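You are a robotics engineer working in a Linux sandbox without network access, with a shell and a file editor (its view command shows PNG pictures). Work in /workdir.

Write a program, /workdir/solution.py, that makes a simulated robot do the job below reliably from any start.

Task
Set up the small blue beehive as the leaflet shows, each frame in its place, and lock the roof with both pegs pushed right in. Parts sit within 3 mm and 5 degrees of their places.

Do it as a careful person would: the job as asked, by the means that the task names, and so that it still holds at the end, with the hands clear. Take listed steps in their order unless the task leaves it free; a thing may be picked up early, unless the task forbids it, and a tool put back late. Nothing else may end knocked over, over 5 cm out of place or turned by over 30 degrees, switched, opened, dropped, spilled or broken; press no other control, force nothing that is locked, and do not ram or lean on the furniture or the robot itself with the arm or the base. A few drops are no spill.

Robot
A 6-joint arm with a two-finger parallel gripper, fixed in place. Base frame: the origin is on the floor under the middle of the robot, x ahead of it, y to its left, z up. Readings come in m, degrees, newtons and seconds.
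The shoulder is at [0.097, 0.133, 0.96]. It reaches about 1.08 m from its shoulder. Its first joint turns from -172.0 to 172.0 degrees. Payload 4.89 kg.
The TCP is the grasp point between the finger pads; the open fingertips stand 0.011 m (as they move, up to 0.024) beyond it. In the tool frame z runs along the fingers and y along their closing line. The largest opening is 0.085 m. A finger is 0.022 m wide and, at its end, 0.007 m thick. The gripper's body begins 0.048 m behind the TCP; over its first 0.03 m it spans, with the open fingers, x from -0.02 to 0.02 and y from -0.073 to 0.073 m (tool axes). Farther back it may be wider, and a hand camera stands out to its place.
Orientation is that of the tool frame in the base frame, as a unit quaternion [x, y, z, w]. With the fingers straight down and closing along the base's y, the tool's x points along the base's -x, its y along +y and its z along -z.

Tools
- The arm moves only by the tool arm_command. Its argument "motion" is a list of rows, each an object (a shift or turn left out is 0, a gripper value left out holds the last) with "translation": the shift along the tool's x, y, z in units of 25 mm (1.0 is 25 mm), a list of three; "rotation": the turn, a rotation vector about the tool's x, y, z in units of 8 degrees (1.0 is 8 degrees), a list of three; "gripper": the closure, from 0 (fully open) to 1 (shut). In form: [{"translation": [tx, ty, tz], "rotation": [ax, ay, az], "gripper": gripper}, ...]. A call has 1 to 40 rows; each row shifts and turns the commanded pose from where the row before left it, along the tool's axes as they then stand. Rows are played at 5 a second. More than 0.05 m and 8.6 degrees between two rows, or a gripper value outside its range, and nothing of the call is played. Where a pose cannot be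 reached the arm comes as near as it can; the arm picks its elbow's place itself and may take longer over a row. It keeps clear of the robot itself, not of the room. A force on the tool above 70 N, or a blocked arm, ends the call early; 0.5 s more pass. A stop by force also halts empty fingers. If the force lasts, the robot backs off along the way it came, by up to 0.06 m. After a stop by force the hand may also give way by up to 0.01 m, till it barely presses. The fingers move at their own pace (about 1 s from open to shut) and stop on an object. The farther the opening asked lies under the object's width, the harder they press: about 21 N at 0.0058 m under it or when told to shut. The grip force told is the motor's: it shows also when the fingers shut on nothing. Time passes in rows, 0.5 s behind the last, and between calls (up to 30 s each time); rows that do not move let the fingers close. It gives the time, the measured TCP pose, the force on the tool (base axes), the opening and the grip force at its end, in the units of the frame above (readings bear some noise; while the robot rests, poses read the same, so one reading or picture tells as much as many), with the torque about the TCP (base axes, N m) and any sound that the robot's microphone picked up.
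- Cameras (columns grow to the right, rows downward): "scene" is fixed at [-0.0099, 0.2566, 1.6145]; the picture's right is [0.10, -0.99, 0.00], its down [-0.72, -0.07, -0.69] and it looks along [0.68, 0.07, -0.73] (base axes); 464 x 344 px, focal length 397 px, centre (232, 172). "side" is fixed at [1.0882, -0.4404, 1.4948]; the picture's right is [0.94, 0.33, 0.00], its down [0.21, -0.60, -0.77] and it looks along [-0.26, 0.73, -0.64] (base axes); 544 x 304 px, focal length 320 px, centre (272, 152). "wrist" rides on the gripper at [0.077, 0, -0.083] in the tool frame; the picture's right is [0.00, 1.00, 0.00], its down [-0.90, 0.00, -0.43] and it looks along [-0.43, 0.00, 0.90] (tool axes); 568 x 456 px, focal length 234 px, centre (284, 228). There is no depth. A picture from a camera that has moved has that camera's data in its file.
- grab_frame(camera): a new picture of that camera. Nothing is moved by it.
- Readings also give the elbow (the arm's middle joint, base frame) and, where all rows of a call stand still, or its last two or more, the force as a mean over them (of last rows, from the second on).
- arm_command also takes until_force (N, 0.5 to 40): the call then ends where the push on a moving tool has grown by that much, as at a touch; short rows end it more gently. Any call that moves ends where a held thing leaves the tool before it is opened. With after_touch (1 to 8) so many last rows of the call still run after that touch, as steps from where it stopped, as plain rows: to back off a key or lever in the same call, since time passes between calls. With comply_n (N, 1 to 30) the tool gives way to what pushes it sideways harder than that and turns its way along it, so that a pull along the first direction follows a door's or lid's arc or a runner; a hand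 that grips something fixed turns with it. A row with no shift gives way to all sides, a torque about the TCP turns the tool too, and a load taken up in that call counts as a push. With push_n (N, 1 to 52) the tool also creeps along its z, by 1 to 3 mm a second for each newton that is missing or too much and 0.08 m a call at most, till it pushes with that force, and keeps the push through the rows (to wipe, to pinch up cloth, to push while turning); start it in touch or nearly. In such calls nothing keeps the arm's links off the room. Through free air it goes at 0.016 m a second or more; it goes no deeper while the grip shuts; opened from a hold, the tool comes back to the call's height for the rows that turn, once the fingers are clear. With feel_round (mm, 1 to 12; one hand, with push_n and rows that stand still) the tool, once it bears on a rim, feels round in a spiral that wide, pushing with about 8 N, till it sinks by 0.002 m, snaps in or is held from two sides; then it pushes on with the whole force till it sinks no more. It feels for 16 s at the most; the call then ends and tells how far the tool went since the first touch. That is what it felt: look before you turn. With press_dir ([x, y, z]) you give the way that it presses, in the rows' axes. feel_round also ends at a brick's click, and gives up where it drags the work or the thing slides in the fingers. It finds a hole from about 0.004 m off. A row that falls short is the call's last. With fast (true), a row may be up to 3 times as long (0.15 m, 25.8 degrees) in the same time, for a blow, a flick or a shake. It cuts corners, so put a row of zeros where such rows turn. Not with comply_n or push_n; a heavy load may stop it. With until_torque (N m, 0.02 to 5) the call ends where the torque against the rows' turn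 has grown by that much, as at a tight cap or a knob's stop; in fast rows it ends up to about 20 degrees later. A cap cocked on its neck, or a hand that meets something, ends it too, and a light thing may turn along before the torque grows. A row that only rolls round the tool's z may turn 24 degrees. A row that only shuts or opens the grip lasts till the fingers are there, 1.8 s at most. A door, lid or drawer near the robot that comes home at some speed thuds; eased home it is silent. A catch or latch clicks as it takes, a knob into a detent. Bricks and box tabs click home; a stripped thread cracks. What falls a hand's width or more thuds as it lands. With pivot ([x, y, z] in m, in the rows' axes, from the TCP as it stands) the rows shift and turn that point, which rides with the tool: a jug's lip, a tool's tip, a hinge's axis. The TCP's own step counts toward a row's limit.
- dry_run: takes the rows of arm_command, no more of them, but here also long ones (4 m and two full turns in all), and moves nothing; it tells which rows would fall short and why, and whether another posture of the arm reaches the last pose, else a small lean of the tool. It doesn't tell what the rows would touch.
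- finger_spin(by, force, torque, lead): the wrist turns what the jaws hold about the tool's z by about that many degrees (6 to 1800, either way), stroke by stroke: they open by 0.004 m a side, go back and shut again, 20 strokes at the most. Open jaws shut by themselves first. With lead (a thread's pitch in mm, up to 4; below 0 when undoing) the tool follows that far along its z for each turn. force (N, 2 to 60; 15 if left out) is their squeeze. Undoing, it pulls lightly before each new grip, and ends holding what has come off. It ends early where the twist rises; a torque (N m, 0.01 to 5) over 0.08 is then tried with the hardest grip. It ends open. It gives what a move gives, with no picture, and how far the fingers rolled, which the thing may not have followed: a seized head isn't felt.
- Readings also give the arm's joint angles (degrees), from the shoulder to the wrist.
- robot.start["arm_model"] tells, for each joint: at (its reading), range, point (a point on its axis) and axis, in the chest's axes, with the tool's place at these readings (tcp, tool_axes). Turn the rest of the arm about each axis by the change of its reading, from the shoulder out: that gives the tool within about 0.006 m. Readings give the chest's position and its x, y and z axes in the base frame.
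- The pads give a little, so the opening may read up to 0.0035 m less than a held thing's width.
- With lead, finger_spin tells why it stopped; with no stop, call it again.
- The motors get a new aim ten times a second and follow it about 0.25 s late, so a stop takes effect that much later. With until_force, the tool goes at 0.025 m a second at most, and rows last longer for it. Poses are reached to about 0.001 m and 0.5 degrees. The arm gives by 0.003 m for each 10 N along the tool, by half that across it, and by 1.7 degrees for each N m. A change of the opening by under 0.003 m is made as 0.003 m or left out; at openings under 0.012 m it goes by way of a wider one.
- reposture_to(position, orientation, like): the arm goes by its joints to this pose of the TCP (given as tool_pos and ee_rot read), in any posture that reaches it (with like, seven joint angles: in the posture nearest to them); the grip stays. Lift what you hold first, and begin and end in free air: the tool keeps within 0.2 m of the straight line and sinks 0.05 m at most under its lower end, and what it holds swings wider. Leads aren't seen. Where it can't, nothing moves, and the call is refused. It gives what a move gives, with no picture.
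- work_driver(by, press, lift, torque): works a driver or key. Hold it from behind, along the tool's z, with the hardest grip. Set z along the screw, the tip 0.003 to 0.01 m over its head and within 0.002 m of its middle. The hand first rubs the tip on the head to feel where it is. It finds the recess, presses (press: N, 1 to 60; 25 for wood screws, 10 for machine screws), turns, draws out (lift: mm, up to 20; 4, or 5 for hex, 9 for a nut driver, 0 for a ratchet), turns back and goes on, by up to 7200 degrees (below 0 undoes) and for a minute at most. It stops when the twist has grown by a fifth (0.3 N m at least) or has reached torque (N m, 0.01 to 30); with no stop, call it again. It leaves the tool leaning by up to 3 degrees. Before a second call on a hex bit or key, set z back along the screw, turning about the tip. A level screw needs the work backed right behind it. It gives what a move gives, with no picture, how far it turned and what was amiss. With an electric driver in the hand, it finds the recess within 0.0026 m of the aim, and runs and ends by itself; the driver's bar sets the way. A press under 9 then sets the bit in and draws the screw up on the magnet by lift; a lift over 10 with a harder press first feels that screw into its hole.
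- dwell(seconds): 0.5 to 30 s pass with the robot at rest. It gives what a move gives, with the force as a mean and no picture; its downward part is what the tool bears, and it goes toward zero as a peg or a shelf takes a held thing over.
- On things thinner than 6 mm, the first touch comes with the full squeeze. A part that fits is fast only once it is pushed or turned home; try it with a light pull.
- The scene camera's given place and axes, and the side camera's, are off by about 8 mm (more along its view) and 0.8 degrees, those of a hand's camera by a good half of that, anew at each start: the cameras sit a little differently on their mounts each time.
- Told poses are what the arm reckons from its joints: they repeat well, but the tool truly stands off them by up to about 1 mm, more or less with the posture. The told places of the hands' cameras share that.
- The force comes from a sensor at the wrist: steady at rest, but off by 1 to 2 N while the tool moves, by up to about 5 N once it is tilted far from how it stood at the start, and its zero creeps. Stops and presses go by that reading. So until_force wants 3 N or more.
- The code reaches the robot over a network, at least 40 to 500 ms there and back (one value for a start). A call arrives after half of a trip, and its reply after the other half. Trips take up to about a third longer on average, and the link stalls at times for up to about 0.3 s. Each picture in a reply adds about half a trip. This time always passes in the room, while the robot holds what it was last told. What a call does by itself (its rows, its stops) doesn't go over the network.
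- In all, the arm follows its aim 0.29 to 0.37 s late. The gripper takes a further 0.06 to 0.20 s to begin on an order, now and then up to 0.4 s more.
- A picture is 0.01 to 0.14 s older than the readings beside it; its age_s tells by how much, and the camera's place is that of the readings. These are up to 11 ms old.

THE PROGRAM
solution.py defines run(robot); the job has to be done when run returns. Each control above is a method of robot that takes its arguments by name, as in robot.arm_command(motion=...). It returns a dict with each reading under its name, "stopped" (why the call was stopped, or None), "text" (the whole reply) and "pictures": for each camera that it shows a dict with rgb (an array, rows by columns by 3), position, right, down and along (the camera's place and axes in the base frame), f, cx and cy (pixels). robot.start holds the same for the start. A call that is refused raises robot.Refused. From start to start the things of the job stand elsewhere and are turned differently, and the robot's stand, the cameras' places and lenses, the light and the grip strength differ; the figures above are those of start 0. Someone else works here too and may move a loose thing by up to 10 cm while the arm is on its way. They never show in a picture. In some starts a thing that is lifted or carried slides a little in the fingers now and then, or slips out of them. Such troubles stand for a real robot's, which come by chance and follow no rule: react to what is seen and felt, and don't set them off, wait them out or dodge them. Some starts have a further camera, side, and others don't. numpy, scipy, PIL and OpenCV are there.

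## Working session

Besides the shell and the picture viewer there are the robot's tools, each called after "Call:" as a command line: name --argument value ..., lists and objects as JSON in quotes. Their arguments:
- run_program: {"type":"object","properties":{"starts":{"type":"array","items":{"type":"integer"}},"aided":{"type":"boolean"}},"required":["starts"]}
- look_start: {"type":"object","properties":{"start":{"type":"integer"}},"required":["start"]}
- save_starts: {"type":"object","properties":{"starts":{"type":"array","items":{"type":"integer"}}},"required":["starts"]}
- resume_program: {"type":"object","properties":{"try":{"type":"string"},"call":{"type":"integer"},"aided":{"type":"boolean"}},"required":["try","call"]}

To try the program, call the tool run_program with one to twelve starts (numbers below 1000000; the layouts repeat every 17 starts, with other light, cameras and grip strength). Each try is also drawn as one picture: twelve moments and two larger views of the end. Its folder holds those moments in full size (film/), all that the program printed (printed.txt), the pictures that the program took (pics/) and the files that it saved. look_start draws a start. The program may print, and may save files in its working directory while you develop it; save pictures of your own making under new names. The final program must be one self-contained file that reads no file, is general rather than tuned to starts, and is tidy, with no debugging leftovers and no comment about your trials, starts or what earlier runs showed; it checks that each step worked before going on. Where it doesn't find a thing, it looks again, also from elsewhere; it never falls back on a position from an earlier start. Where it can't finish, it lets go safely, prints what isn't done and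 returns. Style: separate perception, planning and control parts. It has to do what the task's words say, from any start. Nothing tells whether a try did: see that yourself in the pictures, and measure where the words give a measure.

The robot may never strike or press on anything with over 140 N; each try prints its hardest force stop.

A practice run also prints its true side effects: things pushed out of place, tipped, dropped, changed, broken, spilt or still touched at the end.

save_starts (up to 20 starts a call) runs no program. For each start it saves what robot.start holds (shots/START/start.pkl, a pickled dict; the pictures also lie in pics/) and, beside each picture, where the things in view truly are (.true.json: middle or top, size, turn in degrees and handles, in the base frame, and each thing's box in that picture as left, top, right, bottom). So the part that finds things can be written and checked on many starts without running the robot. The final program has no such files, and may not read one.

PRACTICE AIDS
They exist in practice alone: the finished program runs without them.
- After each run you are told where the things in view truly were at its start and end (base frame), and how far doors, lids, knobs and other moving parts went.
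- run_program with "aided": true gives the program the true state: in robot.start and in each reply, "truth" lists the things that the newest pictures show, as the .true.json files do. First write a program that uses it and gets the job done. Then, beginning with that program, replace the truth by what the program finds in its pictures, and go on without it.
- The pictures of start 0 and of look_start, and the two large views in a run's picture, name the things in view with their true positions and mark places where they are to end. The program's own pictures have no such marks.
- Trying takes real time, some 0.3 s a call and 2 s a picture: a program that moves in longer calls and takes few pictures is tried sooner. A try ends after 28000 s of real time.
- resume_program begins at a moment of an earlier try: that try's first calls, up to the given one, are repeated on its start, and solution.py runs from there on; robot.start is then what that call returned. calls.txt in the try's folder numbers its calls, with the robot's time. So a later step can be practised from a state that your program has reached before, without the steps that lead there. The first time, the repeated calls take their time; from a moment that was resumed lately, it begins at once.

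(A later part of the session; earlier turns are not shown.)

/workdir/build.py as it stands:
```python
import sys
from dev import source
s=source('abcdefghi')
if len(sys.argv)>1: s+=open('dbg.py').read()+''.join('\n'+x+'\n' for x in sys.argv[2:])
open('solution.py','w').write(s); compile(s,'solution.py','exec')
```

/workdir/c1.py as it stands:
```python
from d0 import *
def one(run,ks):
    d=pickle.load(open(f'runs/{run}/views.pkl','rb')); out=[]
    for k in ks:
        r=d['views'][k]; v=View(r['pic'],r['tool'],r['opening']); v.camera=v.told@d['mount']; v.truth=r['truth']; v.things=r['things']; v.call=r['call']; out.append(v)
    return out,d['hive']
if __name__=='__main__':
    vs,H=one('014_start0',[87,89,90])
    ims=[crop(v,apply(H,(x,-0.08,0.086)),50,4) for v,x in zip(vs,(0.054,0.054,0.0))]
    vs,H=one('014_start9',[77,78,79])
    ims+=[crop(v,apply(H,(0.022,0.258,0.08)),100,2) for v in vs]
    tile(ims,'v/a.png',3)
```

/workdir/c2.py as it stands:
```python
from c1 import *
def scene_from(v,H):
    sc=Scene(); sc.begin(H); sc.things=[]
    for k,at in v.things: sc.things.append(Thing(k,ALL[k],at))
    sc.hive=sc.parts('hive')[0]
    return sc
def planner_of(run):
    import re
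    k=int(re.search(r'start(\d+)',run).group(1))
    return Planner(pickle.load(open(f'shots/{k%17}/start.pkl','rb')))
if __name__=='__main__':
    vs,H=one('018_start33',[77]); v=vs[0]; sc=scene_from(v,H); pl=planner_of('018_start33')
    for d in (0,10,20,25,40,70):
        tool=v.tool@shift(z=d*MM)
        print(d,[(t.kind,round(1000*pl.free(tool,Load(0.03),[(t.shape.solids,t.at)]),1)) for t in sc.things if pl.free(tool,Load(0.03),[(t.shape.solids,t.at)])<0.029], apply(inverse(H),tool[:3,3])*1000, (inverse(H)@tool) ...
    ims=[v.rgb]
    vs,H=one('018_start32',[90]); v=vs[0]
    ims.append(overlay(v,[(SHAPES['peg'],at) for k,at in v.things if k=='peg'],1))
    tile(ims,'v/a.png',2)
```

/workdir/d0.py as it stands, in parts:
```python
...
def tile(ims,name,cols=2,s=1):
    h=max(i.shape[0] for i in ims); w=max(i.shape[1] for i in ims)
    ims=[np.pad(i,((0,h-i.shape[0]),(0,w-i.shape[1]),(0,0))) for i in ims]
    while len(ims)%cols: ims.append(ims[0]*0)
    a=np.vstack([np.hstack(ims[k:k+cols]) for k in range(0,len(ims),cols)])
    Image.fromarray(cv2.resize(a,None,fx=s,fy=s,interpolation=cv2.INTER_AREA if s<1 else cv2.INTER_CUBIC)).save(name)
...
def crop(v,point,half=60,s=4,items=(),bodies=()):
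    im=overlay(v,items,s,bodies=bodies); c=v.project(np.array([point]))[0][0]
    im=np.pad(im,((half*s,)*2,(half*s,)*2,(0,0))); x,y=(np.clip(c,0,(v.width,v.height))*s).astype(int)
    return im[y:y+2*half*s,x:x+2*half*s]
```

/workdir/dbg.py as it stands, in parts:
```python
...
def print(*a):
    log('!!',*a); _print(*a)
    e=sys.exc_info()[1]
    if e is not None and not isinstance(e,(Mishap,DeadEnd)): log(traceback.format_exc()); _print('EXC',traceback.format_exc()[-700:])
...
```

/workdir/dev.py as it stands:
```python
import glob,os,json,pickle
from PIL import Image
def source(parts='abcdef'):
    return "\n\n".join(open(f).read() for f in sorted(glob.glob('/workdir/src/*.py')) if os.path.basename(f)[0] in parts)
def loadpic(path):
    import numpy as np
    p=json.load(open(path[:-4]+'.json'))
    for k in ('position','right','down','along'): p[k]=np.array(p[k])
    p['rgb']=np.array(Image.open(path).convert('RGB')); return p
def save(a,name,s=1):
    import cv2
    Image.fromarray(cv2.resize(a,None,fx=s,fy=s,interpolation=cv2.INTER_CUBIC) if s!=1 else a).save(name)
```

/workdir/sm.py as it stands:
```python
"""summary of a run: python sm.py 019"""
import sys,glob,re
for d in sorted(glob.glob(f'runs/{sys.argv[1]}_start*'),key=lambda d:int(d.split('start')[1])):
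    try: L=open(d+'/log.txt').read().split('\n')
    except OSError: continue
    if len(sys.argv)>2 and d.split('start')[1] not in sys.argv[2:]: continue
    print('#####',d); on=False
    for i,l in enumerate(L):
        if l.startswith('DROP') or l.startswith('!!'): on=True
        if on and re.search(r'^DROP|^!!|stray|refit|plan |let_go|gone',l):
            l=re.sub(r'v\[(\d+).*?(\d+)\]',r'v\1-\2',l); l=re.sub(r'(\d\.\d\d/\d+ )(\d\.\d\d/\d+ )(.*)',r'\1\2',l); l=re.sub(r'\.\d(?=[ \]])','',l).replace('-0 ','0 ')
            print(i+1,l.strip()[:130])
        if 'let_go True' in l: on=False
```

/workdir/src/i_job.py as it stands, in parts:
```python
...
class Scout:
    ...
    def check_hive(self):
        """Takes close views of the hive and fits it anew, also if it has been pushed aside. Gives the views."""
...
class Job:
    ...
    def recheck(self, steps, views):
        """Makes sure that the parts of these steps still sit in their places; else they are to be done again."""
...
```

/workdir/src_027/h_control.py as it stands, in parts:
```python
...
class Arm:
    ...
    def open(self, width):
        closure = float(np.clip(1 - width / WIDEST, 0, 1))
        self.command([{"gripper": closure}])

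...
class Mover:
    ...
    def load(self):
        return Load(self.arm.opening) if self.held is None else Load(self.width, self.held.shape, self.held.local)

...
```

View /workdir/runs/030_start121/film.png

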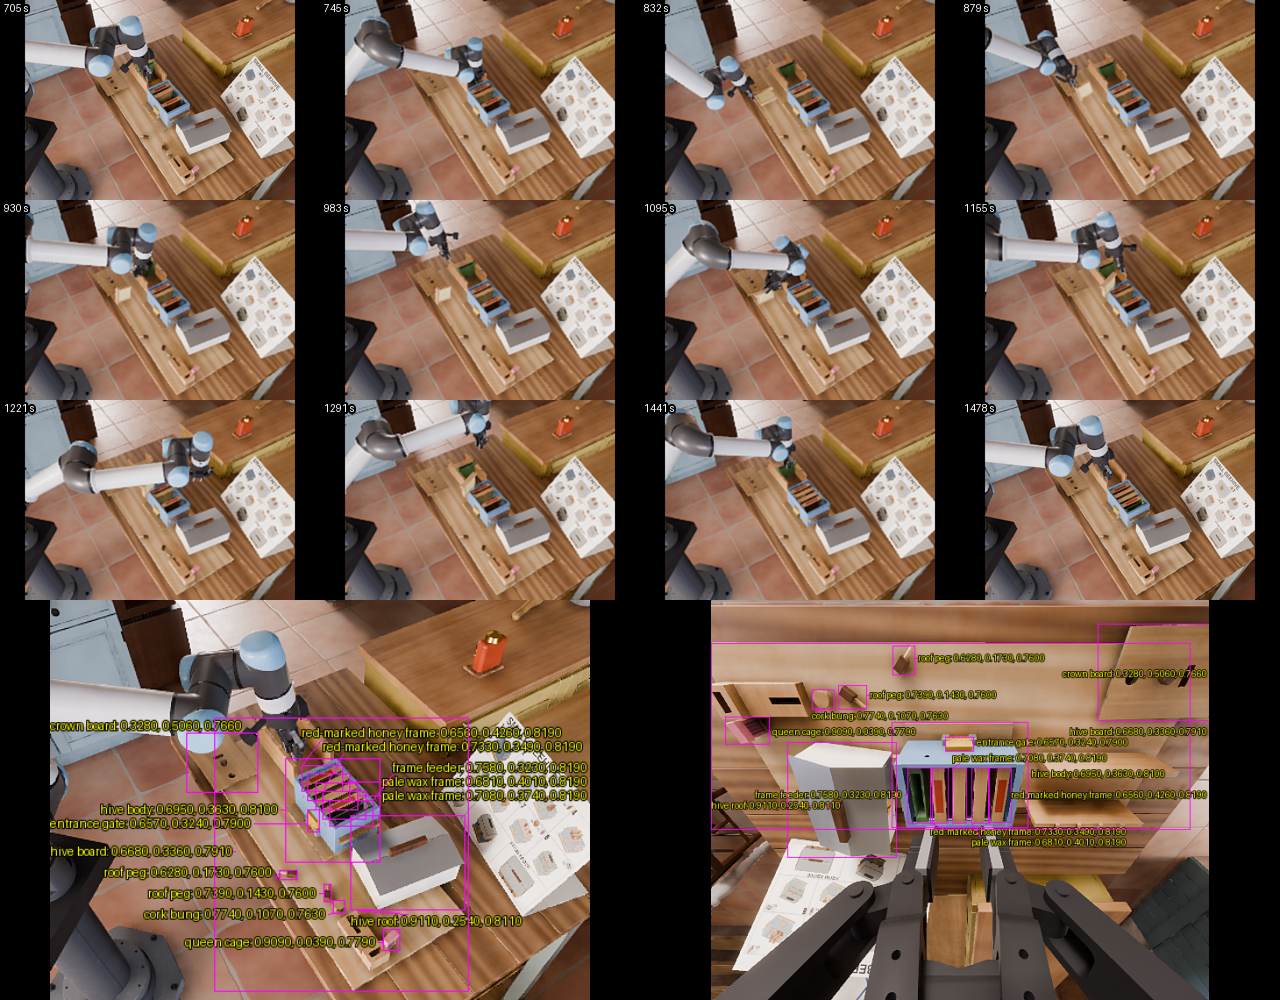

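```bash
cd /workdir && cat > frames_only.py <<'E'
_init=Job.__init__
def _init2(self,robot):
    _init(self,robot); self.steps=self.steps[1:6]; self.lock=lambda: (self.recheck(self.steps,self.scout.check_hive()),setattr(self,'locked',True))
Job.__init__=_init2
_work=Job.work
def _work2(self):
    while True:
        try: return _work(self)
        except DeadEnd as e:
            print('DEAD',e); bad=next((s for s in self.steps if s.part is None),None)
            if bad is None or len(self.steps)<2: raise
            self.steps=[s for s in self.steps if s is not bad and not (s.part is None and s.kind==bad.kind)]; PLAN.clear(); PLAN[-1]=0; return
Job.work=_work2
E
python build.py d "DROPSTEPS=[0,1,2,3,4];NDROPS=4;MAXROW=22" "$(cat drop0.py)" "$(cat frames_only.py)"
```

```text
(no output)
```

Call:
run_program --starts '[0,1,2,3,4,5,6,7,8,9,10,11]' --aided true

```text
start 0: the program ran to its end; ended at 938 s after 367 calls; force stops 0; side effects: none; picture: runs/031_start0/film.png
truly, at the start (base frame, m): red-marked honey frame middle [0.501, 0.623, 0.806], turned -45.0 degrees; pale wax frame middle [0.599, 0.525, 0.806], turned -45.0 degrees; pale wax frame middle [0.469, 0.656, 0.806], turned -45.0 degrees; red-marked honey frame middle [0.566, 0.558, 0.806], turned -45.0 degrees; frame feeder middle [0.534, 0.591, 0.806], turned -45.0 degrees; entrance gate middle [0.819, 0.065, 0.778], turned -45.0 degrees; crown board middle [0.414, 0.463, 0.766], turned -45.0 degrees; queen cage middle [1.015, 0.016, 0.747], turned 150.0 degrees; cork bung middle [0.79, 0.028, 0.763], turned 105.0 degrees; hive roof middle [0.914, 0.248, 0.811], turned 51.0 degrees; roof peg middle [0.62, 0.25, 0.76], turned -121.0 degrees; roof peg middle [0.651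, 0.18, 0.76], turned 79.0 degrees
truly, at the end (base frame, m): red-marked honey frame middle [0.734, 0.349, 0.819], turned -45.0 degrees; pale wax frame middle [0.681, 0.4, 0.819], turned -45.0 degrees; pale wax frame middle [0.707, 0.374, 0.819], turned -45.0 degrees; red-marked honey frame middle [0.656, 0.427, 0.819], turned -45.0 degrees; frame feeder middle [0.758, 0.324, 0.819], turned -45.0 degrees; entrance gate middle [0.819, 0.065, 0.778], turned -45.0 degrees; crown board middle [0.414, 0.463, 0.766], turned -45.0 degrees; queen cage middle [1.015, 0.016, 0.747], turned 150.0 degrees; cork bung middle [0.79, 0.028, 0.763], turned 105.0 degrees; hive roof middle [0.914, 0.248, 0.811], turned 51.0 degrees; roof peg middle [0.62, 0.25, 0.76], turned -121.0 degrees; roof peg middle [0.651, 0.18, 0.76], turned 79.0 degrees; hive body middle [0.695, 0.363, 0.81], turned -45.0 degrees; hive board middle [0.668, 0.336, 0.791], turned -45.0 degrees
DROP honey frame row 10 of 20
honey frame in slot 1: the honey frame slipped out
honey frame in slot 4: the wax frame is not where it was
DROP honey frame row 2 of 30
honey frame in slot 4: the honey frame slipped out
DROP wax frame row 8 of 17
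wax frame in slot 2: the wax frame slipped out
DROP feeder row 19 of 29
feeder in slot 5: the feeder slipped out
the hive is set up and locked
real 947s cpu 139s

start 1: the program ran to its end; ended at 1259 s after 399 calls; force stops 0; side effects: none; picture: runs/031_start1/film.png
truly, at the start (base frame, m): red-marked honey frame middle [0.466, 0.729, 0.806], turned -45.0 degrees; pale wax frame middle [0.563, 0.632, 0.806], turned -45.0 degrees; pale wax frame middle [0.433, 0.762, 0.806], turned -45.0 degrees; red-marked honey frame middle [0.531, 0.664, 0.806], turned -45.0 degrees; frame feeder middle [0.498, 0.697, 0.806], turned -45.0 degrees; entrance gate middle [0.783, 0.171, 0.778], turned -45.0 degrees; crown board middle [0.303, 0.634, 0.766], turned -22.0 degrees; queen cage middle [0.899, 0.033, 0.747], turned 137.0 degrees; cork bung middle [0.74, 0.149, 0.763], turned -44.0 degrees; hive roof middle [0.923, 0.272, 0.811], turned 132.0 degrees; roof peg middle [0.628, 0.305, 0.76], turned 86.0 degrees; roof peg middle [0.745, 0.286, 0.76], turned 48.0 degrees
truly, at the end (base frame, m): red-marked honey frame middle [0.698, 0.455, 0.819], turned -45.0 degrees; pale wax frame middle [0.647, 0.506, 0.819], turned -45.0 degrees; pale wax frame middle [0.671, 0.481, 0.819], turned -45.0 degrees; red-marked honey frame middle [0.621, 0.532, 0.819], turned -45.0 degrees; frame feeder middle [0.723, 0.43, 0.819], turned -45.0 degrees; entrance gate middle [0.783, 0.171, 0.778], turned -45.0 degrees; crown board middle [0.303, 0.634, 0.766], turned -22.0 degrees; queen cage middle [0.899, 0.033, 0.747], turned 137.0 degrees; cork bung middle [0.74, 0.149, 0.763], turned -44.0 degrees; hive roof middle [0.923, 0.272, 0.811], turned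 132.0 degrees; roof peg middle [0.628, 0.305, 0.76], turned 86.0 degrees; roof peg middle [0.745, 0.286, 0.76], turned 48.0 degrees; hive body middle [0.66, 0.469, 0.81], turned -45.0 degrees; hive board middle [0.633, 0.442, 0.791], turned -45.0 degrees
DROP honey frame row 13 of 20
honey frame in slot 1: the honey frame slipped out
DROP honey frame row 22 of 30
honey frame in slot 4: the honey frame slipped out
DROP wax frame row 16 of 19
wax frame in slot 2: the wax frame slipped out
DROP wax frame row 9 of 31
wax frame in slot 3: the wax frame slipped out
the hive is set up and locked
real 1087s cpu 158s

start 2: the program ran to its end; ended at 1656 s after 485 calls; force stops 0; side effects: none; picture: runs/031_start2/film.png
truly, at the start (base frame, m): red-marked honey frame middle [0.501, 0.623, 0.806], turned -45.0 degrees; pale wax frame middle [0.599, 0.525, 0.806], turned -45.0 degrees; pale wax frame middle [0.469, 0.655, 0.806], turned -45.0 degrees; red-marked honey frame middle [0.566, 0.558, 0.806], turned -45.0 degrees; frame feeder middle [0.534, 0.59, 0.806], turned -45.0 degrees; entrance gate middle [0.819, 0.065, 0.778], turned -45.0 degrees; crown board middle [0.328, 0.506, 0.766], turned -44.0 degrees; queen cage middle [0.909, 0.039, 0.779], turned -35.0 degrees; cork bung middle [0.774, 0.107, 0.763], turned 136.0 degrees; hive roof middle [0.911, 0.254, 0.811], turned -143.0 degrees; roof peg middle [0.628, 0.173, 0.76], turned 93.0 degrees; roof peg middle [0.739, 0.143, 0.76], turned 3.0 degrees; hive body middle [0.695, 0.363, 0.81], turned -45.0 degrees; hive board middle [0.668, 0.336, 0.791], turned -45.0 degrees
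truly, at the end (base frame, m): red-marked honey frame middle [0.583, 0.538, 0.853], turned -46.0 degrees; pale wax frame middle [0.599, 0.525, 0.806], turned -45.0 degrees; pale wax frame middle [0.469, 0.655, 0.806], turned -45.0 degrees; red-marked honey frame middle [0.657, 0.426, 0.819], turned -45.0 degrees; frame feeder middle [0.534, 0.59, 0.806], turned -45.0 degrees; entrance gate middle [0.819, 0.065, 0.778], turned -45.0 degrees; crown board middle [0.328, 0.506, 0.766], turned -44.0 degrees; queen cage middle [0.909, 0.039, 0.779], turned -35.0 degrees; cork bung middle [0.774, 0.107, 0.763], turned 136.0 degrees; hive roof middle [0.911, 0.254, 0.811], turned -143.0 degrees; roof peg middle [0.628, 0.173, 0.76], turned 93.0 degrees; roof peg middle [0.739, 0.143, 0.76], turned 3.0 degrees; hive body middle [0.695, 0.363, 0.81], turned -45.0 degrees; hive board middle [0.668, 0.336, 0.791], turned -45.0 degrees
DROP honey frame row 3 of 20
honey frame in slot 1: the honey frame slipped out
honey frame in slot 1: the honey frame slipped out
DROP honey frame row 15 of 30
honey frame in slot 4: the honey frame slipped out
DEAD the honey frame was not found
the hive is set up and locked
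real 1318s cpu 243s

start 3: the program ran to its end; ended at 956 s after 285 calls; force stops 0; side effects: none; picture: runs/031_start3/film.png
truly, at the start (base frame, m): red-marked honey frame middle [0.36, 0.552, 0.806], turned -45.0 degrees; pale wax frame middle [0.457, 0.455, 0.806], turned -45.0 degrees; pale wax frame middle [0.327, 0.585, 0.806], turned -45.0 degrees; red-marked honey frame middle [0.425, 0.487, 0.806], turned -45.0 degrees; frame feeder middle [0.392, 0.52, 0.806], turned -45.0 degrees; entrance gate middle [0.677, -0.006, 0.778], turned -45.0 degrees; crown board middle [0.272, 0.392, 0.766], turned -45.0 degrees; queen cage middle [0.692, -0.125, 0.779], turned -104.0 degrees; cork bung middle [0.584, 0.01, 0.763], turned 77.0 degrees; hive roof middle [0.842, 0.156, 0.811], turned 88.0 degrees; roof peg middle [0.535, 0.142, 0.76], turned 29.0 degrees; roof peg middle [0.579, 0.063, 0.76], turned -45.0 degrees; hive body middle [0.554, 0.292, 0.81], turned -45.0 degrees; hive board middle [0.527, 0.265, 0.791], turned -45.0 degrees
truly, at the end (base frame, m): red-marked honey frame middle [0.591, 0.278, 0.819], turned -45.0 degrees; pale wax frame middle [0.541, 0.329, 0.819], turned -45.0 degrees; pale wax frame middle [0.566, 0.304, 0.819], turned -45.0 degrees; red-marked honey frame middle [0.515, 0.355, 0.819], turned -45.0 degrees; frame feeder middle [0.459, 0.461, 0.794], turned -120.0 degrees; entrance gate middle [0.677, -0.006, 0.778], turned -45.0 degrees; crown board middle [0.272, 0.392, 0.766], turned -45.0 degrees; queen cage middle [0.692, -0.125, 0.779], turned -104.0 degrees; cork bung middle [0.584, 0.01, 0.763], turned 77.0 degrees; hive roof middle [0.842, 0.156, 0.811], turned 88.0 degrees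; roof peg middle [0.535, 0.142, 0.76], turned 29.0 degrees; roof peg middle [0.579, 0.063, 0.76], turned -45.0 degrees; hive body middle [0.554, 0.292, 0.81], turned -45.0 degrees; hive board middle [0.527, 0.265, 0.791], turned -45.0 degrees
DROP honey frame row 18 of 20
honey frame in slot 1: the honey frame slipped out
DROP honey frame row 19 of 30
honey frame in slot 4: the honey frame slipped out
DROP wax frame row 3 of 19
wax frame in slot 2: the wax frame slipped out
DROP feeder row 16 of 29
feeder in slot 5: the feeder slipped out
feeder in slot 5: the hand cannot get at the feeder
feeder in slot 5: the hand cannot get at the feeder
feeder in slot 5: the hand cannot get at the feeder
feeder in slot 5: the hand cannot get at the feeder
feeder in slot 5: the hand cannot get at the feeder
feeder in slot 5: the hand cannot get at the feeder
feeder in slot 5: the hand cannot get at the feeder
DEAD too many tries at: feeder in slot 5
the hive is set up and locked
real 1326s cpu 473s

start 4: the program ran to its end; ended at 1063 s after 403 calls; force stops 0; side effects: none; picture: runs/031_start4/film.png
truly, at the start (base frame, m): red-marked honey frame middle [0.537, 0.658, 0.806], turned -45.0 degrees; pale wax frame middle [0.634, 0.561, 0.806], turned -45.0 degrees; pale wax frame middle [0.504, 0.691, 0.806], turned -45.0 degrees; red-marked honey frame middle [0.602, 0.593, 0.806], turned -45.0 degrees; frame feeder middle [0.569, 0.626, 0.806], turned -45.0 degrees; entrance gate middle [0.854, 0.1, 0.778], turned -45.0 degrees; crown board middle [0.449, 0.499, 0.766], turned -45.0 degrees; queen cage middle [0.957, 0.038, 0.779], turned -25.0 degrees; cork bung middle [0.851, 0.153, 0.763], turned 138.0 degrees; hive roof middle [0.957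, 0.275, 0.811], turned 52.0 degrees; roof peg middle [0.611, 0.222, 0.76], turned 126.0 degrees; roof peg middle [0.691, 0.206, 0.76], turned 57.0 degrees
truly, at the end (base frame, m): red-marked honey frame middle [0.769, 0.385, 0.819], turned -46.0 degrees; pale wax frame middle [0.717, 0.436, 0.819], turned 135.0 degrees; pale wax frame middle [0.743, 0.411, 0.819], turned -45.0 degrees; red-marked honey frame middle [0.692, 0.462, 0.819], turned -45.0 degrees; frame feeder middle [0.793, 0.359, 0.819], turned -45.0 degrees; entrance gate middle [0.854, 0.1, 0.778], turned -45.0 degrees; crown board middle [0.449, 0.499, 0.766], turned -45.0 degrees; queen cage middle [0.957, 0.038, 0.779], turned -25.0 degrees; cork bung middle [0.851, 0.153, 0.763], turned 138.0 degrees; hive roof middle [0.957, 0.275, 0.811], turned 52.0 degrees; roof peg middle [0.611, 0.222, 0.76], turned 126.0 degrees; roof peg middle [0.691, 0.206, 0.76], turned 57.0 degrees; hive body middle [0.731, 0.398, 0.81], turned -45.0 degrees; hive board middle [0.704, 0.371, 0.791], turned -45.0 degrees
honey frame in slot 1: the feeder is not where it was
DROP honey frame row 8 of 20
honey frame in slot 1: the honey frame slipped out
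honey frame in slot 4: the wax frame is not where it was
DROP wax frame row 13 of 18
wax frame in slot 2: the wax frame slipped out
DROP wax frame row 3 of 30
wax frame in slot 3: the wax frame slipped out
DROP feeder row 18 of 29
feeder in slot 5: the feeder slipped out
feeder in slot 5: the feeder slipped out
the hive is set up and locked
real 1024s cpu 159s

start 5: the program ran to its end; ended at 817 s after 304 calls; force stops 0; side effects: none; picture: runs/031_start5/film.png
truly, at the start (base frame, m): red-marked honey frame middle [0.501, 0.623, 0.806], turned -45.0 degrees; pale wax frame middle [0.599, 0.525, 0.806], turned -45.0 degrees; pale wax frame middle [0.469, 0.655, 0.806], turned -45.0 degrees; red-marked honey frame middle [0.566, 0.558, 0.806], turned -45.0 degrees; frame feeder middle [0.534, 0.59, 0.806], turned -45.0 degrees; entrance gate middle [0.819, 0.065, 0.778], turned -45.0 degrees; crown board middle [0.416, 0.433, 0.766], turned 134.0 degrees; queen cage middle [0.796, -0.023, 0.779], turned -109.0 degrees; cork bung middle [0.856, 0.109, 0.763], turned -146.0 degrees; hive roof middle [0.942, 0.25, 0.811], turned -51.0 degrees; roof peg middle [0.681, 0.221, 0.76], turned -140.0 degrees; roof peg middle [0.764, 0.145, 0.76], turned -129.0 degrees
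truly, at the end (base frame, m): red-marked honey frame middle [0.733, 0.349, 0.819], turned -45.0 degrees; pale wax frame middle [0.681, 0.4, 0.819], turned -45.0 degrees; pale wax frame middle [0.707, 0.376, 0.819], turned -45.0 degrees; red-marked honey frame middle [0.657, 0.426, 0.819], turned -45.0 degrees; frame feeder middle [0.759, 0.324, 0.819], turned 135.0 degrees; entrance gate middle [0.819, 0.065, 0.778], turned -45.0 degrees; crown board middle [0.416, 0.433, 0.766], turned 134.0 degrees; queen cage middle [0.796, -0.023, 0.779], turned -109.0 degrees; cork bung middle [0.856, 0.109, 0.763], turned -146.0 degrees; hive roof middle [0.942, 0.25, 0.811], turned -51.0 degrees; roof peg middle [0.681, 0.221, 0.76], turned -140.0 degrees; roof peg middle [0.764, 0.145, 0.76], turned -130.0 degrees; hive body middle [0.695, 0.363, 0.81], turned -45.0 degrees; hive board middle [0.668, 0.336, 0.791], turned -45.0 degrees
DROP honey frame row 10 of 20
honey frame in slot 1: the honey frame slipped out
DROP wax frame row 3 of 19
wax frame in slot 2: the wax frame slipped out
DROP wax frame row 12 of 30
wax frame in slot 3: the wax frame slipped out
DROP feeder row 15 of 29
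feeder in slot 5: the feeder slipped out
the hive is set up and locked
real 868s cpu 131s

start 6: the program ran to its end; ended at 628 s after 258 calls; force stops 0; side effects: none; picture: runs/031_start6/film.png
truly, at the start (base frame, m): red-marked honey frame middle [0.431, 0.552, 0.806], turned -45.0 degrees; pale wax frame middle [0.528, 0.455, 0.806], turned -45.0 degrees; pale wax frame middle [0.398, 0.585, 0.806], turned -45.0 degrees; red-marked honey frame middle [0.496, 0.487, 0.806], turned -45.0 degrees; frame feeder middle [0.463, 0.52, 0.806], turned -45.0 degrees; entrance gate middle [0.748, -0.006, 0.778], turned -45.0 degrees; crown board middle [0.301, 0.385, 0.766], turned 135.0 degrees; queen cage middle [0.851, -0.053, 0.779], turned 77.0 degrees; cork bung middle [0.686, -0.045, 0.763], turned 93.0 degrees; hive roof middle [0.906, 0.135, 0.811], turned -168.0 degrees; roof peg middle [0.566, 0.08, 0.76], turned 94.0 degrees; roof peg middle [0.617, 0.029, 0.76], turned -122.0 degrees
truly, at the end (base frame, m): red-marked honey frame middle [0.662, 0.279, 0.819], turned -45.0 degrees; pale wax frame middle [0.611, 0.329, 0.819], turned -45.0 degrees; pale wax frame middle [0.636, 0.304, 0.819], turned -45.0 degrees; red-marked honey frame middle [0.585, 0.354, 0.819], turned -45.0 degrees; frame feeder middle [0.687, 0.253, 0.819], turned -45.0 degrees; entrance gate middle [0.748, -0.006, 0.778], turned -45.0 degrees; crown board middle [0.301, 0.385, 0.766], turned 135.0 degrees; queen cage middle [0.851, -0.053, 0.779], turned 77.0 degrees; cork bung middle [0.686, -0.045, 0.763], turned 93.0 degrees; hive roof middle [0.906, 0.135, 0.811], turned -168.0 degrees; roof peg middle [0.566, 0.08, 0.76], turned 94.0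 degrees; roof peg middle [0.617, 0.029, 0.76], turned -122.0 degrees; hive body middle [0.625, 0.293, 0.81], turned -45.0 degrees; hive board middle [0.597, 0.265, 0.791], turned -45.0 degrees
DROP honey frame row 10 of 20
honey frame in slot 1: the honey frame slipped out
DROP honey frame row 20 of 30
honey frame in slot 4: the honey frame slipped out
DROP wax frame row 7 of 19
wax frame in slot 2: the wax frame slipped out
DROP feeder row 13 of 29
feeder in slot 5: the feeder slipped out
the hive is set up and locked
real 609s cpu 74s

start 7: the program ran to its end; ended at 656 s after 271 calls; force stops 0; side effects: none; picture: runs/031_start7/film.png
truly, at the start (base frame, m): red-marked honey frame middle [0.36, 0.694, 0.806], turned -45.0 degrees; pale wax frame middle [0.457, 0.596, 0.806], turned -45.0 degrees; pale wax frame middle [0.327, 0.726, 0.806], turned -45.0 degrees; red-marked honey frame middle [0.425, 0.629, 0.806], turned -45.0 degrees; frame feeder middle [0.392, 0.661, 0.806], turned -45.0 degrees; entrance gate middle [0.677, 0.136, 0.778], turned -45.0 degrees; crown board middle [0.189, 0.609, 0.766], turned -40.0 degrees; queen cage middle [0.655, 0.052, 0.779], turned 104.0 degrees; cork bung middle [0.622, 0.12, 0.763], turned 146.0 degrees; hive roof middle [0.852, 0.302, 0.811], turned 148.0 degrees; roof peg middle [0.547, 0.236, 0.76], turned -45.0 degrees; roof peg middle [0.595, 0.225, 0.76], turned -87.0 degrees; hive body middle [0.554, 0.434, 0.81], turned -45.0 degrees
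truly, at the end (base frame, m): red-marked honey frame middle [0.591, 0.419, 0.819], turned -45.0 degrees; pale wax frame middle [0.54, 0.471, 0.819], turned -44.0 degrees; pale wax frame middle [0.565, 0.445, 0.819], turned -45.0 degrees; red-marked honey frame middle [0.514, 0.497, 0.819], turned -45.0 degrees; frame feeder middle [0.616, 0.394, 0.819], turned -45.0 degrees; entrance gate middle [0.677, 0.136, 0.778], turned -45.0 degrees; crown board middle [0.189, 0.609, 0.766], turned -40.0 degrees; queen cage middle [0.655, 0.052, 0.779], turned 104.0 degrees; cork bung middle [0.622, 0.12, 0.763], turned 146.0 degrees; hive roof middle [0.852, 0.302, 0.811], turned 148.0 degrees; roof peg middle [0.547, 0.236, 0.76], turned -45.0 degrees; roof peg middle [0.595, 0.225, 0.76], turned -87.0 degrees; hive body middle [0.554, 0.434, 0.81], turned -45.0 degrees; hive board middle [0.527, 0.407, 0.791], turned -45.0 degrees
DROP honey frame row 7 of 20
honey frame in slot 1: the honey frame slipped out
DROP wax frame row 17 of 19
wax frame in slot 2: the wax frame slipped out
DROP wax frame row 11 of 31
wax frame in slot 3: the wax frame slipped out
DROP feeder row 10 of 30
feeder in slot 5: the feeder slipped out
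feeder in slot 5: the feeder slipped out
the hive is set up and locked
real 657s cpu 81s

start 8: the program ran to its end; ended at 623 s after 256 calls; force stops 0; side effects: none; picture: runs/031_start8/film.png
truly, at the start (base frame, m): red-marked honey frame middle [0.325, 0.588, 0.806], turned -45.0 degrees; pale wax frame middle [0.422, 0.49, 0.806], turned -45.0 degrees; pale wax frame middle [0.292, 0.62, 0.806], turned -45.0 degrees; red-marked honey frame middle [0.39, 0.523, 0.806], turned -45.0 degrees; frame feeder middle [0.357, 0.555, 0.806], turned -45.0 degrees; entrance gate middle [0.642, 0.03, 0.778], turned -45.0 degrees; crown board middle [0.233, 0.453, 0.766], turned -32.0 degrees; queen cage middle [0.591, 0.143, 0.779], turned 6.0 degrees; cork bung middle [0.58, 0.057, 0.763], turned -45.0 degrees; hive roof middle [0.8, 0.168, 0.811], turned 51.0 degrees; roof peg middle [0.465, 0.139, 0.76], turned -120.0 degrees; roof peg middle [0.532, 0.068, 0.76], turned 148.0 degrees
truly, at the end (base frame, m): red-marked honey frame middle [0.556, 0.314, 0.819], turned -45.0 degrees; pale wax frame middle [0.505, 0.365, 0.819], turned -45.0 degrees; pale wax frame middle [0.53, 0.339, 0.819], turned -45.0 degrees; red-marked honey frame middle [0.479, 0.39, 0.819], turned -45.0 degrees; frame feeder middle [0.581, 0.288, 0.819], turned -44.0 degrees; entrance gate middle [0.642, 0.03, 0.778], turned -45.0 degrees; crown board middle [0.233, 0.453, 0.766], turned -32.0 degrees; queen cage middle [0.591, 0.143, 0.779], turned 6.0 degrees; cork bung middle [0.58, 0.057, 0.763], turned -45.0 degrees; hive roof middle [0.8, 0.168, 0.811], turned 51.0 degrees; roof peg middle [0.465, 0.139, 0.76], turned -120.0 degrees; roof peg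 middle [0.532, 0.068, 0.76], turned 148.0 degrees; hive body middle [0.519, 0.328, 0.81], turned -45.0 degrees; hive board middle [0.491, 0.301, 0.791], turned -45.0 degrees
DROP honey frame row 21 of 30
honey frame in slot 4: the honey frame slipped out
DROP wax frame row 5 of 19
wax frame in slot 2: the wax frame slipped out
DROP wax frame row 9 of 31
wax frame in slot 3: the wax frame slipped out
DROP feeder row 22 of 30
feeder in slot 5: the feeder slipped out
the hive is set up and locked
real 581s cpu 70s

start 9: the program ran to its end; ended at 828 s after 267 calls; force stops 0; side effects: none; picture: runs/031_start9/film.png
truly, at the start (base frame, m): red-marked honey frame middle [0.501, 0.694, 0.806], turned -45.0 degrees; pale wax frame middle [0.599, 0.596, 0.806], turned -45.0 degrees; pale wax frame middle [0.469, 0.726, 0.806], turned -45.0 degrees; red-marked honey frame middle [0.566, 0.629, 0.806], turned -45.0 degrees; frame feeder middle [0.534, 0.661, 0.806], turned -45.0 degrees; entrance gate middle [0.819, 0.136, 0.778], turned -45.0 degrees; crown board middle [0.414, 0.534, 0.766], turned -45.0 degrees; queen cage middle [0.867, 0.026, 0.779], turned -17.0 degrees; cork bung middle [0.748, 0.132, 0.763], turned -1.0 degrees; hive roof middle [0.991, 0.277, 0.811], turned 8.0 degrees; roof peg middle [0.663, 0.256, 0.76], turned 83.0 degrees; roof peg middle [0.757, 0.259, 0.76], turned 138.0 degrees; hive body middle [0.695, 0.434, 0.81], turned -45.0 degrees
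truly, at the end (base frame, m): red-marked honey frame middle [0.502, 0.693, 0.806], turned -46.0 degrees; pale wax frame middle [0.599, 0.596, 0.806], turned -45.0 degrees; pale wax frame middle [0.469, 0.726, 0.806], turned -45.0 degrees; red-marked honey frame middle [0.658, 0.491, 0.824], turned -42.0 degrees; frame feeder middle [0.534, 0.661, 0.806], turned -45.0 degrees; entrance gate middle [0.819, 0.136, 0.778], turned -45.0 degrees; crown board middle [0.414, 0.534, 0.766], turned -45.0 degrees; queen cage middle [0.867, 0.026, 0.779], turned -17.0 degrees; cork bung middle [0.748, 0.132, 0.763], turned -1.0 degrees; hive roof middle [0.991, 0.277, 0.811], turned 8.0 degrees; roof peg middle [0.663, 0.256, 0.76], turned 83.0 degrees; roof peg middle [0.757, 0.259, 0.76], turned 138.0 degrees; hive body middle [0.695, 0.434, 0.81], turned -45.0 degrees; hive board middle [0.668, 0.407, 0.791], turned -45.0 degrees
DROP honey frame row 17 of 20
honey frame in slot 1: the honey frame slipped out
honey frame in slot 1: the hand cannot get at the honey frame
honey frame in slot 1: the hand cannot get at the honey frame
honey frame in slot 1: the honey frame met something on its way
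honey frame in slot 1: the hand cannot get at the honey frame
honey frame in slot 1: the honey frame met something on its way
honey frame in slot 1: the hand cannot get at the honey frame
honey frame in slot 1: the honey frame met something on its way
DEAD too many tries at: honey frame in slot 1
the hive is set up and locked
real 1399s cpu 482s

start 10: the program ran to its end; ended at 814 s after 307 calls; force stops 0; side effects: none; picture: runs/031_start10/film.png
truly, at the start (base frame, m): red-marked honey frame middle [0.289, 0.623, 0.806], turned -45.0 degrees; pale wax frame middle [0.387, 0.525, 0.806], turned -45.0 degrees; pale wax frame middle [0.257, 0.656, 0.806], turned -45.0 degrees; red-marked honey frame middle [0.354, 0.558, 0.806], turned -45.0 degrees; frame feeder middle [0.322, 0.59, 0.806], turned -45.0 degrees; entrance gate middle [0.607, 0.065, 0.778], turned -45.0 degrees; crown board middle [0.201, 0.463, 0.766], turned -45.0 degrees; queen cage middle [0.719, 0.015, 0.779], turned -131.0 degrees; cork bung middle [0.617, 0.139, 0.763], turned -95.0 degrees; hive roof middle [0.752, 0.219, 0.811], turned -62.0 degrees; roof peg middle [0.459, 0.2, 0.76], turned -137.0 degrees; roof peg middle [0.552, 0.187, 0.76], turned 144.0 degrees; hive body middle [0.483, 0.363, 0.81], turned -45.0 degrees; hive board middle [0.456, 0.336, 0.791], turned -45.0 degrees
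truly, at the end (base frame, m): red-marked honey frame middle [0.524, 0.347, 0.819], turned -44.0 degrees; pale wax frame middle [0.472, 0.398, 0.819], turned -44.0 degrees; pale wax frame middle [0.498, 0.373, 0.819], turned -44.0 degrees; red-marked honey frame middle [0.446, 0.424, 0.819], turned -45.0 degrees; frame feeder middle [0.549, 0.322, 0.819], turned -45.0 degrees; entrance gate middle [0.607, 0.065, 0.778], turned -45.0 degrees; crown board middle [0.201, 0.463, 0.766], turned -45.0 degrees; queen cage middle [0.719, 0.015, 0.779], turned -131.0 degrees; cork bung middle [0.617, 0.139, 0.763], turned -95.0 degrees; hive roof middle [0.752, 0.219, 0.811], turned -62.0 degrees; roof peg middle [0.459, 0.2, 0.76], turned -137.0 degrees; roof peg middle [0.552, 0.187, 0.76], turned 144.0 degrees; hive body middle [0.486, 0.361, 0.81], turned -44.0 degrees; hive board middle [0.456, 0.336, 0.791], turned -45.0 degrees
DROP honey frame row 13 of 20
honey frame in slot 1: the honey frame slipped out
honey frame in slot 1: the wax frame is not where it was
DROP honey frame row 7 of 31
honey frame in slot 4: the honey frame slipped out
DROP wax frame row 14 of 20
wax frame in slot 2: the wax frame slipped out
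DROP wax frame row 22 of 32
wax frame in slot 3: the wax frame slipped out
the hive is set up and locked
real 872s cpu 146s

start 11: the program ran to its end; ended at 906 s after 292 calls; force stops 0; side effects: none; picture: runs/031_start11/film.png
truly, at the start (base frame, m): red-marked honey frame middle [0.431, 0.764, 0.806], turned -45.0 degrees; pale wax frame middle [0.528, 0.667, 0.806], turned -45.0 degrees; pale wax frame middle [0.398, 0.797, 0.806], turned -45.0 degrees; red-marked honey frame middle [0.496, 0.699, 0.806], turned -45.0 degrees; frame feeder middle [0.463, 0.732, 0.806], turned -45.0 degrees; entrance gate middle [0.748, 0.206, 0.778], turned -45.0 degrees; crown board middle [0.351, 0.634, 0.766], turned 138.0 degrees; queen cage middle [0.843, 0.059, 0.747], turned 129.0 degrees; cork bung middle [0.718, 0.141, 0.763], turned -148.0 degrees; hive roof middle [0.894, 0.361, 0.811], turned 137.0 degrees; roof peg middle [0.565, 0.332, 0.76], turned 10.0 degrees; roof peg middle [0.722, 0.362, 0.76], turned -14.0 degrees
truly, at the end (base frame, m): red-marked honey frame middle [0.662, 0.491, 0.819], turned -45.0 degrees; pale wax frame middle [0.611, 0.541, 0.819], turned -45.0 degrees; pale wax frame middle [0.54, 0.651, 0.762], turned -46.0 degrees; red-marked honey frame middle [0.585, 0.567, 0.819], turned -45.0 degrees; frame feeder middle [0.463, 0.732, 0.806], turned -45.0 degrees; entrance gate middle [0.748, 0.206, 0.778], turned -45.0 degrees; crown board middle [0.351, 0.634, 0.766], turned 138.0 degrees; queen cage middle [0.843, 0.059, 0.747], turned 129.0 degrees; cork bung middle [0.718, 0.141, 0.763], turned -148.0 degrees; hive roof middle [0.894, 0.361, 0.811], turned 137.0 degrees; roof peg middle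 [0.565, 0.332, 0.76], turned 10.0 degrees; roof peg middle [0.722, 0.362, 0.76], turned -14.0 degrees; hive body middle [0.625, 0.505, 0.81], turned -45.0 degrees; hive board middle [0.598, 0.477, 0.791], turned -45.0 degrees
DROP honey frame row 17 of 20
honey frame in slot 1: the honey frame slipped out
DROP honey frame row 15 of 30
honey frame in slot 4: the honey frame slipped out
DROP wax frame row 2 of 19
wax frame in slot 2: the wax frame slipped out
DROP wax frame row 21 of 31
wax frame in slot 3: the wax frame slipped out
wax frame in slot 3: the hand cannot get at the wax frame
wax frame in slot 3: the hand cannot get at the wax frame
wax frame in slot 3: the hand cannot get at the wax frame
wax frame in slot 3: the hand cannot get at the wax frame
wax frame in slot 3: the hand cannot get at the wax frame
wax frame in slot 3: the hand cannot get at the wax frame
wax frame in slot 3: the hand cannot get at the wax frame
DEAD too many tries at: wax frame in slot 3
the hive is set up and locked
real 989s cpu 194s
```

```bash
cd /workdir && python sm.py 031 3 9 11 | grep -v "stray.*None" | awk '/#####/{print} {l[NR]=$0} 1' | cut -c1-140 | awk '/#####/{if(n)print buf; buf=$0; n=1; next} /DROP/{buf=$0; next} {buf=buf"\n"$0} END{print buf}'
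```

```text
##### runs/031_start3
109 DROP feeder row 16 of 29 w 0.0
110 !! feeder in slot 5: the feeder slipped out
112 stray feeder v66-70 near [-84.  39.] [-186.   35.   43.] tilt 85
113 refit feeder v66-73 True d=[0 0 0 0 0 -0] 0.90/1226 0.91/1219
115 plan None
116 plan aside None
118 refit feeder v74-76 True d=[0 0 0 0 0 0] 0.97/417 0.93/418
119 !! feeder in slot 5: the hand cannot get at the feeder
122 plan None
123 plan aside None
125 refit feeder v80-82 True d=[0 0 0 0 0 0] 0.93/422 0.94/414
126 !! feeder in slot 5: the hand cannot get at the feeder
129 plan None
130 plan aside None
132 refit feeder v86-88 True d=[0 0 0 0 0 0] 0.95/414 0.94/413
133 !! feeder in slot 5: the hand cannot get at the feeder
136 plan None
137 plan aside None
139 refit feeder v92-94 True d=[0 0 0 0 0 0] 0.95/415 0.94/416
140 !! feeder in slot 5: the hand cannot get at the feeder
143 plan None
144 plan aside None
146 refit feeder v98-100 True d=[0 0 0 0 0 -0] 0.96/416 0.94/414
147 !! feeder in slot 5: the hand cannot get at the feeder
150 plan None
151 plan aside None
153 refit feeder v104-106 True d=[0 0 0 0 0 0] 0.94/417 0.94/417
154 !! feeder in slot 5: the hand cannot get at the feeder
157 plan None
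158 plan aside None
160 refit feeder v110-112 True d=[0 0 0 0 0 0] 0.94/416 0.94/416
161 !! feeder in slot 5: the hand cannot get at the feeder
162 !! DEAD too many tries at: feeder in slot 5
163 !! the hive is set up and locked
##### runs/031_start9
10 DROP honey frame row 17 of 20 w 0.0
11 !! honey frame in slot 1: the honey frame slipped out
13 stray honey frame v18-22 near [-71.   0.] [-71.   0.  76.] tilt 1
14 refit honey frame v18-25 True d=[0 0 0 0 0 0] 0.88/1578 0.88/1579
16 plan None
17 plan aside None
24 refit honey frame v27-29 False d=[0 0 0 0 0 0] 0.13/653 0.12/650
25 stray honey frame v30-34 near [-3. -0.] [-70.  -2.  71.] tilt 4
26 refit honey frame v30-37 True d=[0 0 0 0 0 -0] 0.84/1743 0.84/1742
27 !! honey frame in slot 1: the hand cannot get at the honey frame
30 plan None
31 plan aside None
40 refit honey frame v42-44 False d=[0 0 0 0 0 0] 0.41/599 0.43/600
41 stray honey frame v45-49 near [-62.  -2.] [-67.  -2.  72.] tilt 4
42 refit honey frame v45-52 True d=[0 0 0 0 0 0] 0.85/1435 0.81/1427
43 !! honey frame in slot 1: the hand cannot get at the honey frame
46 plan honey frame in slot 1 z1 cost 3 w22 open36 at [-321 30 97 0 0 -0]
60 !! honey frame in slot 1: the honey frame met something on its way
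68 let_go False off=[0 0 0 0 0 -0]
71 plan None
72 plan aside None
81 refit honey frame v66-68 True d=[2 0 0 0 0 0] 0.87/594 0.91/594
82 !! honey frame in slot 1: the hand cannot get at the honey frame
85 plan honey frame in slot 1 z1 cost 3 w22 open36 at [-320 30 96 0 0 -0]
99 !! honey frame in slot 1: the honey frame met something on its way
107 let_go False off=[0 0 0 0 0 -0]
110 plan None
111 plan aside None
120 refit honey frame v82-84 False d=[0 0 0 0 0 0] 0.48/601 0.46/594
121 stray honey frame v85-89 near [-62.  -3.] [-67.  -2.  72.] tilt 4
122 refit honey frame v85-92 True d=[0 0 0 0 0 0] 0.83/1425 0.84/1419
123 !! honey frame in slot 1: the hand cannot get at the honey frame
126 plan honey frame in slot 1 z1 cost 6 w22 open36 at [-320 30 97 0 0 -0]
138 !! honey frame in slot 1: the honey frame met something on its way
139 !! DEAD too many tries at: honey frame in slot 1
140 !! the hive is set up and locked
148 let_go False off=[0 0 0 0 0 -0]
##### runs/031_start11
113 DROP wax frame row 21 of 31 w 0.0
114 !! wax frame in slot 3: the wax frame slipped out
116 stray wax frame v68-72 near [-66.  19.] [-164.   29.    8.] tilt 89
117 refit wax frame v68-75 True d=[1 0 0 0 0 0] 0.77/1186 0.82/1258
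119 plan None
120 plan aside None
122 refit wax frame v76-78 True d=[0 0 0 0 0 -0] 0.85/469 0.89/498
123 !! wax frame in slot 3: the hand cannot get at the wax frame
126 plan None
127 plan aside None
129 refit wax frame v82-84 True d=[0 0 0 0 0 -0] 0.86/468 0.81/494
130 !! wax frame in slot 3: the hand cannot get at the wax frame
133 plan None
134 plan aside None
136 refit wax frame v88-90 True d=[0 0 0 0 0 -0] 0.84/471 0.87/496
137 !! wax frame in slot 3: the hand cannot get at the wax frame
140 plan None
141 plan aside None
143 refit wax frame v94-96 True d=[0 0 0 0 0 -0] 0.91/474 0.81/497
144 !! wax frame in slot 3: the hand cannot get at the wax frame
147 plan None
148 plan aside None
150 refit wax frame v100-102 True d=[0 0 0 0 0 -0] 0.86/477 0.92/498
151 !! wax frame in slot 3: the hand cannot get at the wax frame
154 plan None
155 plan aside None
157 refit wax frame v106-108 True d=[0 0 0 0 0 -0] 0.86/475 0.88/503
158 !! wax frame in slot 3: the hand cannot get at the wax frame
161 plan None
162 plan aside None
164 refit wax frame v112-114 True d=[0 0 0 0 0 -0] 0.87/476 0.83/498
165 !! wax frame in slot 3: the hand cannot get at the wax frame
166 !! DEAD too many tries at: wax frame in slot 3
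167 !! the hive is set up and locked
```

```bash
cd /workdir && cat > w7.py <<'E'
from c2 import *
ims=[]
for k,p,ks in ((2,(0.583,0.538,0.853),None),(3,(0.459,0.461,0.794),None),(9,(0.658,0.491,0.85),None),(11,(0.54,0.651,0.762),None)):
    d=pickle.load(open(f'runs/031_start{k}/views.pkl','rb')); n=len(d['views']); p=np.array(p)
    dist=[np.linalg.norm(r['tool'][:3,3]-p) for r in d['views']]
    near=[i for i in range(n) if any(np.linalg.norm(np.array(o['centre'])-p)<0.03 and ('frame' in o['name']) and (o['tilt']>1 or k==9) for o in d['views'][i]['truth'] or [])]
    ks=near[-4:-1] if k!=2 else [near[0],near[1],near[2]]
    print(k,n,near[:3],ks)
    vs,H=one(f'031_start{k}',ks)
    print([o for o in vs[0].truth if np.linalg.norm(np.array(o['centre'])-p)<0.03])
    ims+=[crop(v,p,85,2) for v in vs]
tile(ims,'v/a.png',3)
E
python w7.py
```

```text
2 214 [51, 52, 53] [51, 52, 53]
[{'name': 'red-marked honey frame', 'centre': [0.583, 0.538, 0.853], 'size': [0.022, 0.12, 0.085], 'yaw': -46.0, 'tilt': 37, 'foot_top_z': [0.782, 0.924]}]
3 114 [66, 67, 68] [110, 111, 112]
[{'name': 'frame feeder', 'centre': [0.459, 0.461, 0.794], 'size': [0.022, 0.12, 0.085], 'yaw': -120.0, 'tilt': 85, 'foot_top_z': [0.745, 0.844]}]
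9 102 [18, 19, 20] [98, 99, 100]
[{'name': 'red-marked honey frame', 'centre': [0.657, 0.492, 0.824], 'size': [0.022, 0.12, 0.085], 'yaw': -42.0, 'tilt': 4, 'foot_top_z': [0.777, 0.87]}]
11 116 [68, 69, 70] [112, 113, 114]
[{'name': 'pale wax frame', 'centre': [0.54, 0.651, 0.762], 'size': [0.022, 0.12, 0.085], 'yaw': -46.0, 'tilt': 88, 'foot_top_z': [0.75, 0.774]}]
```

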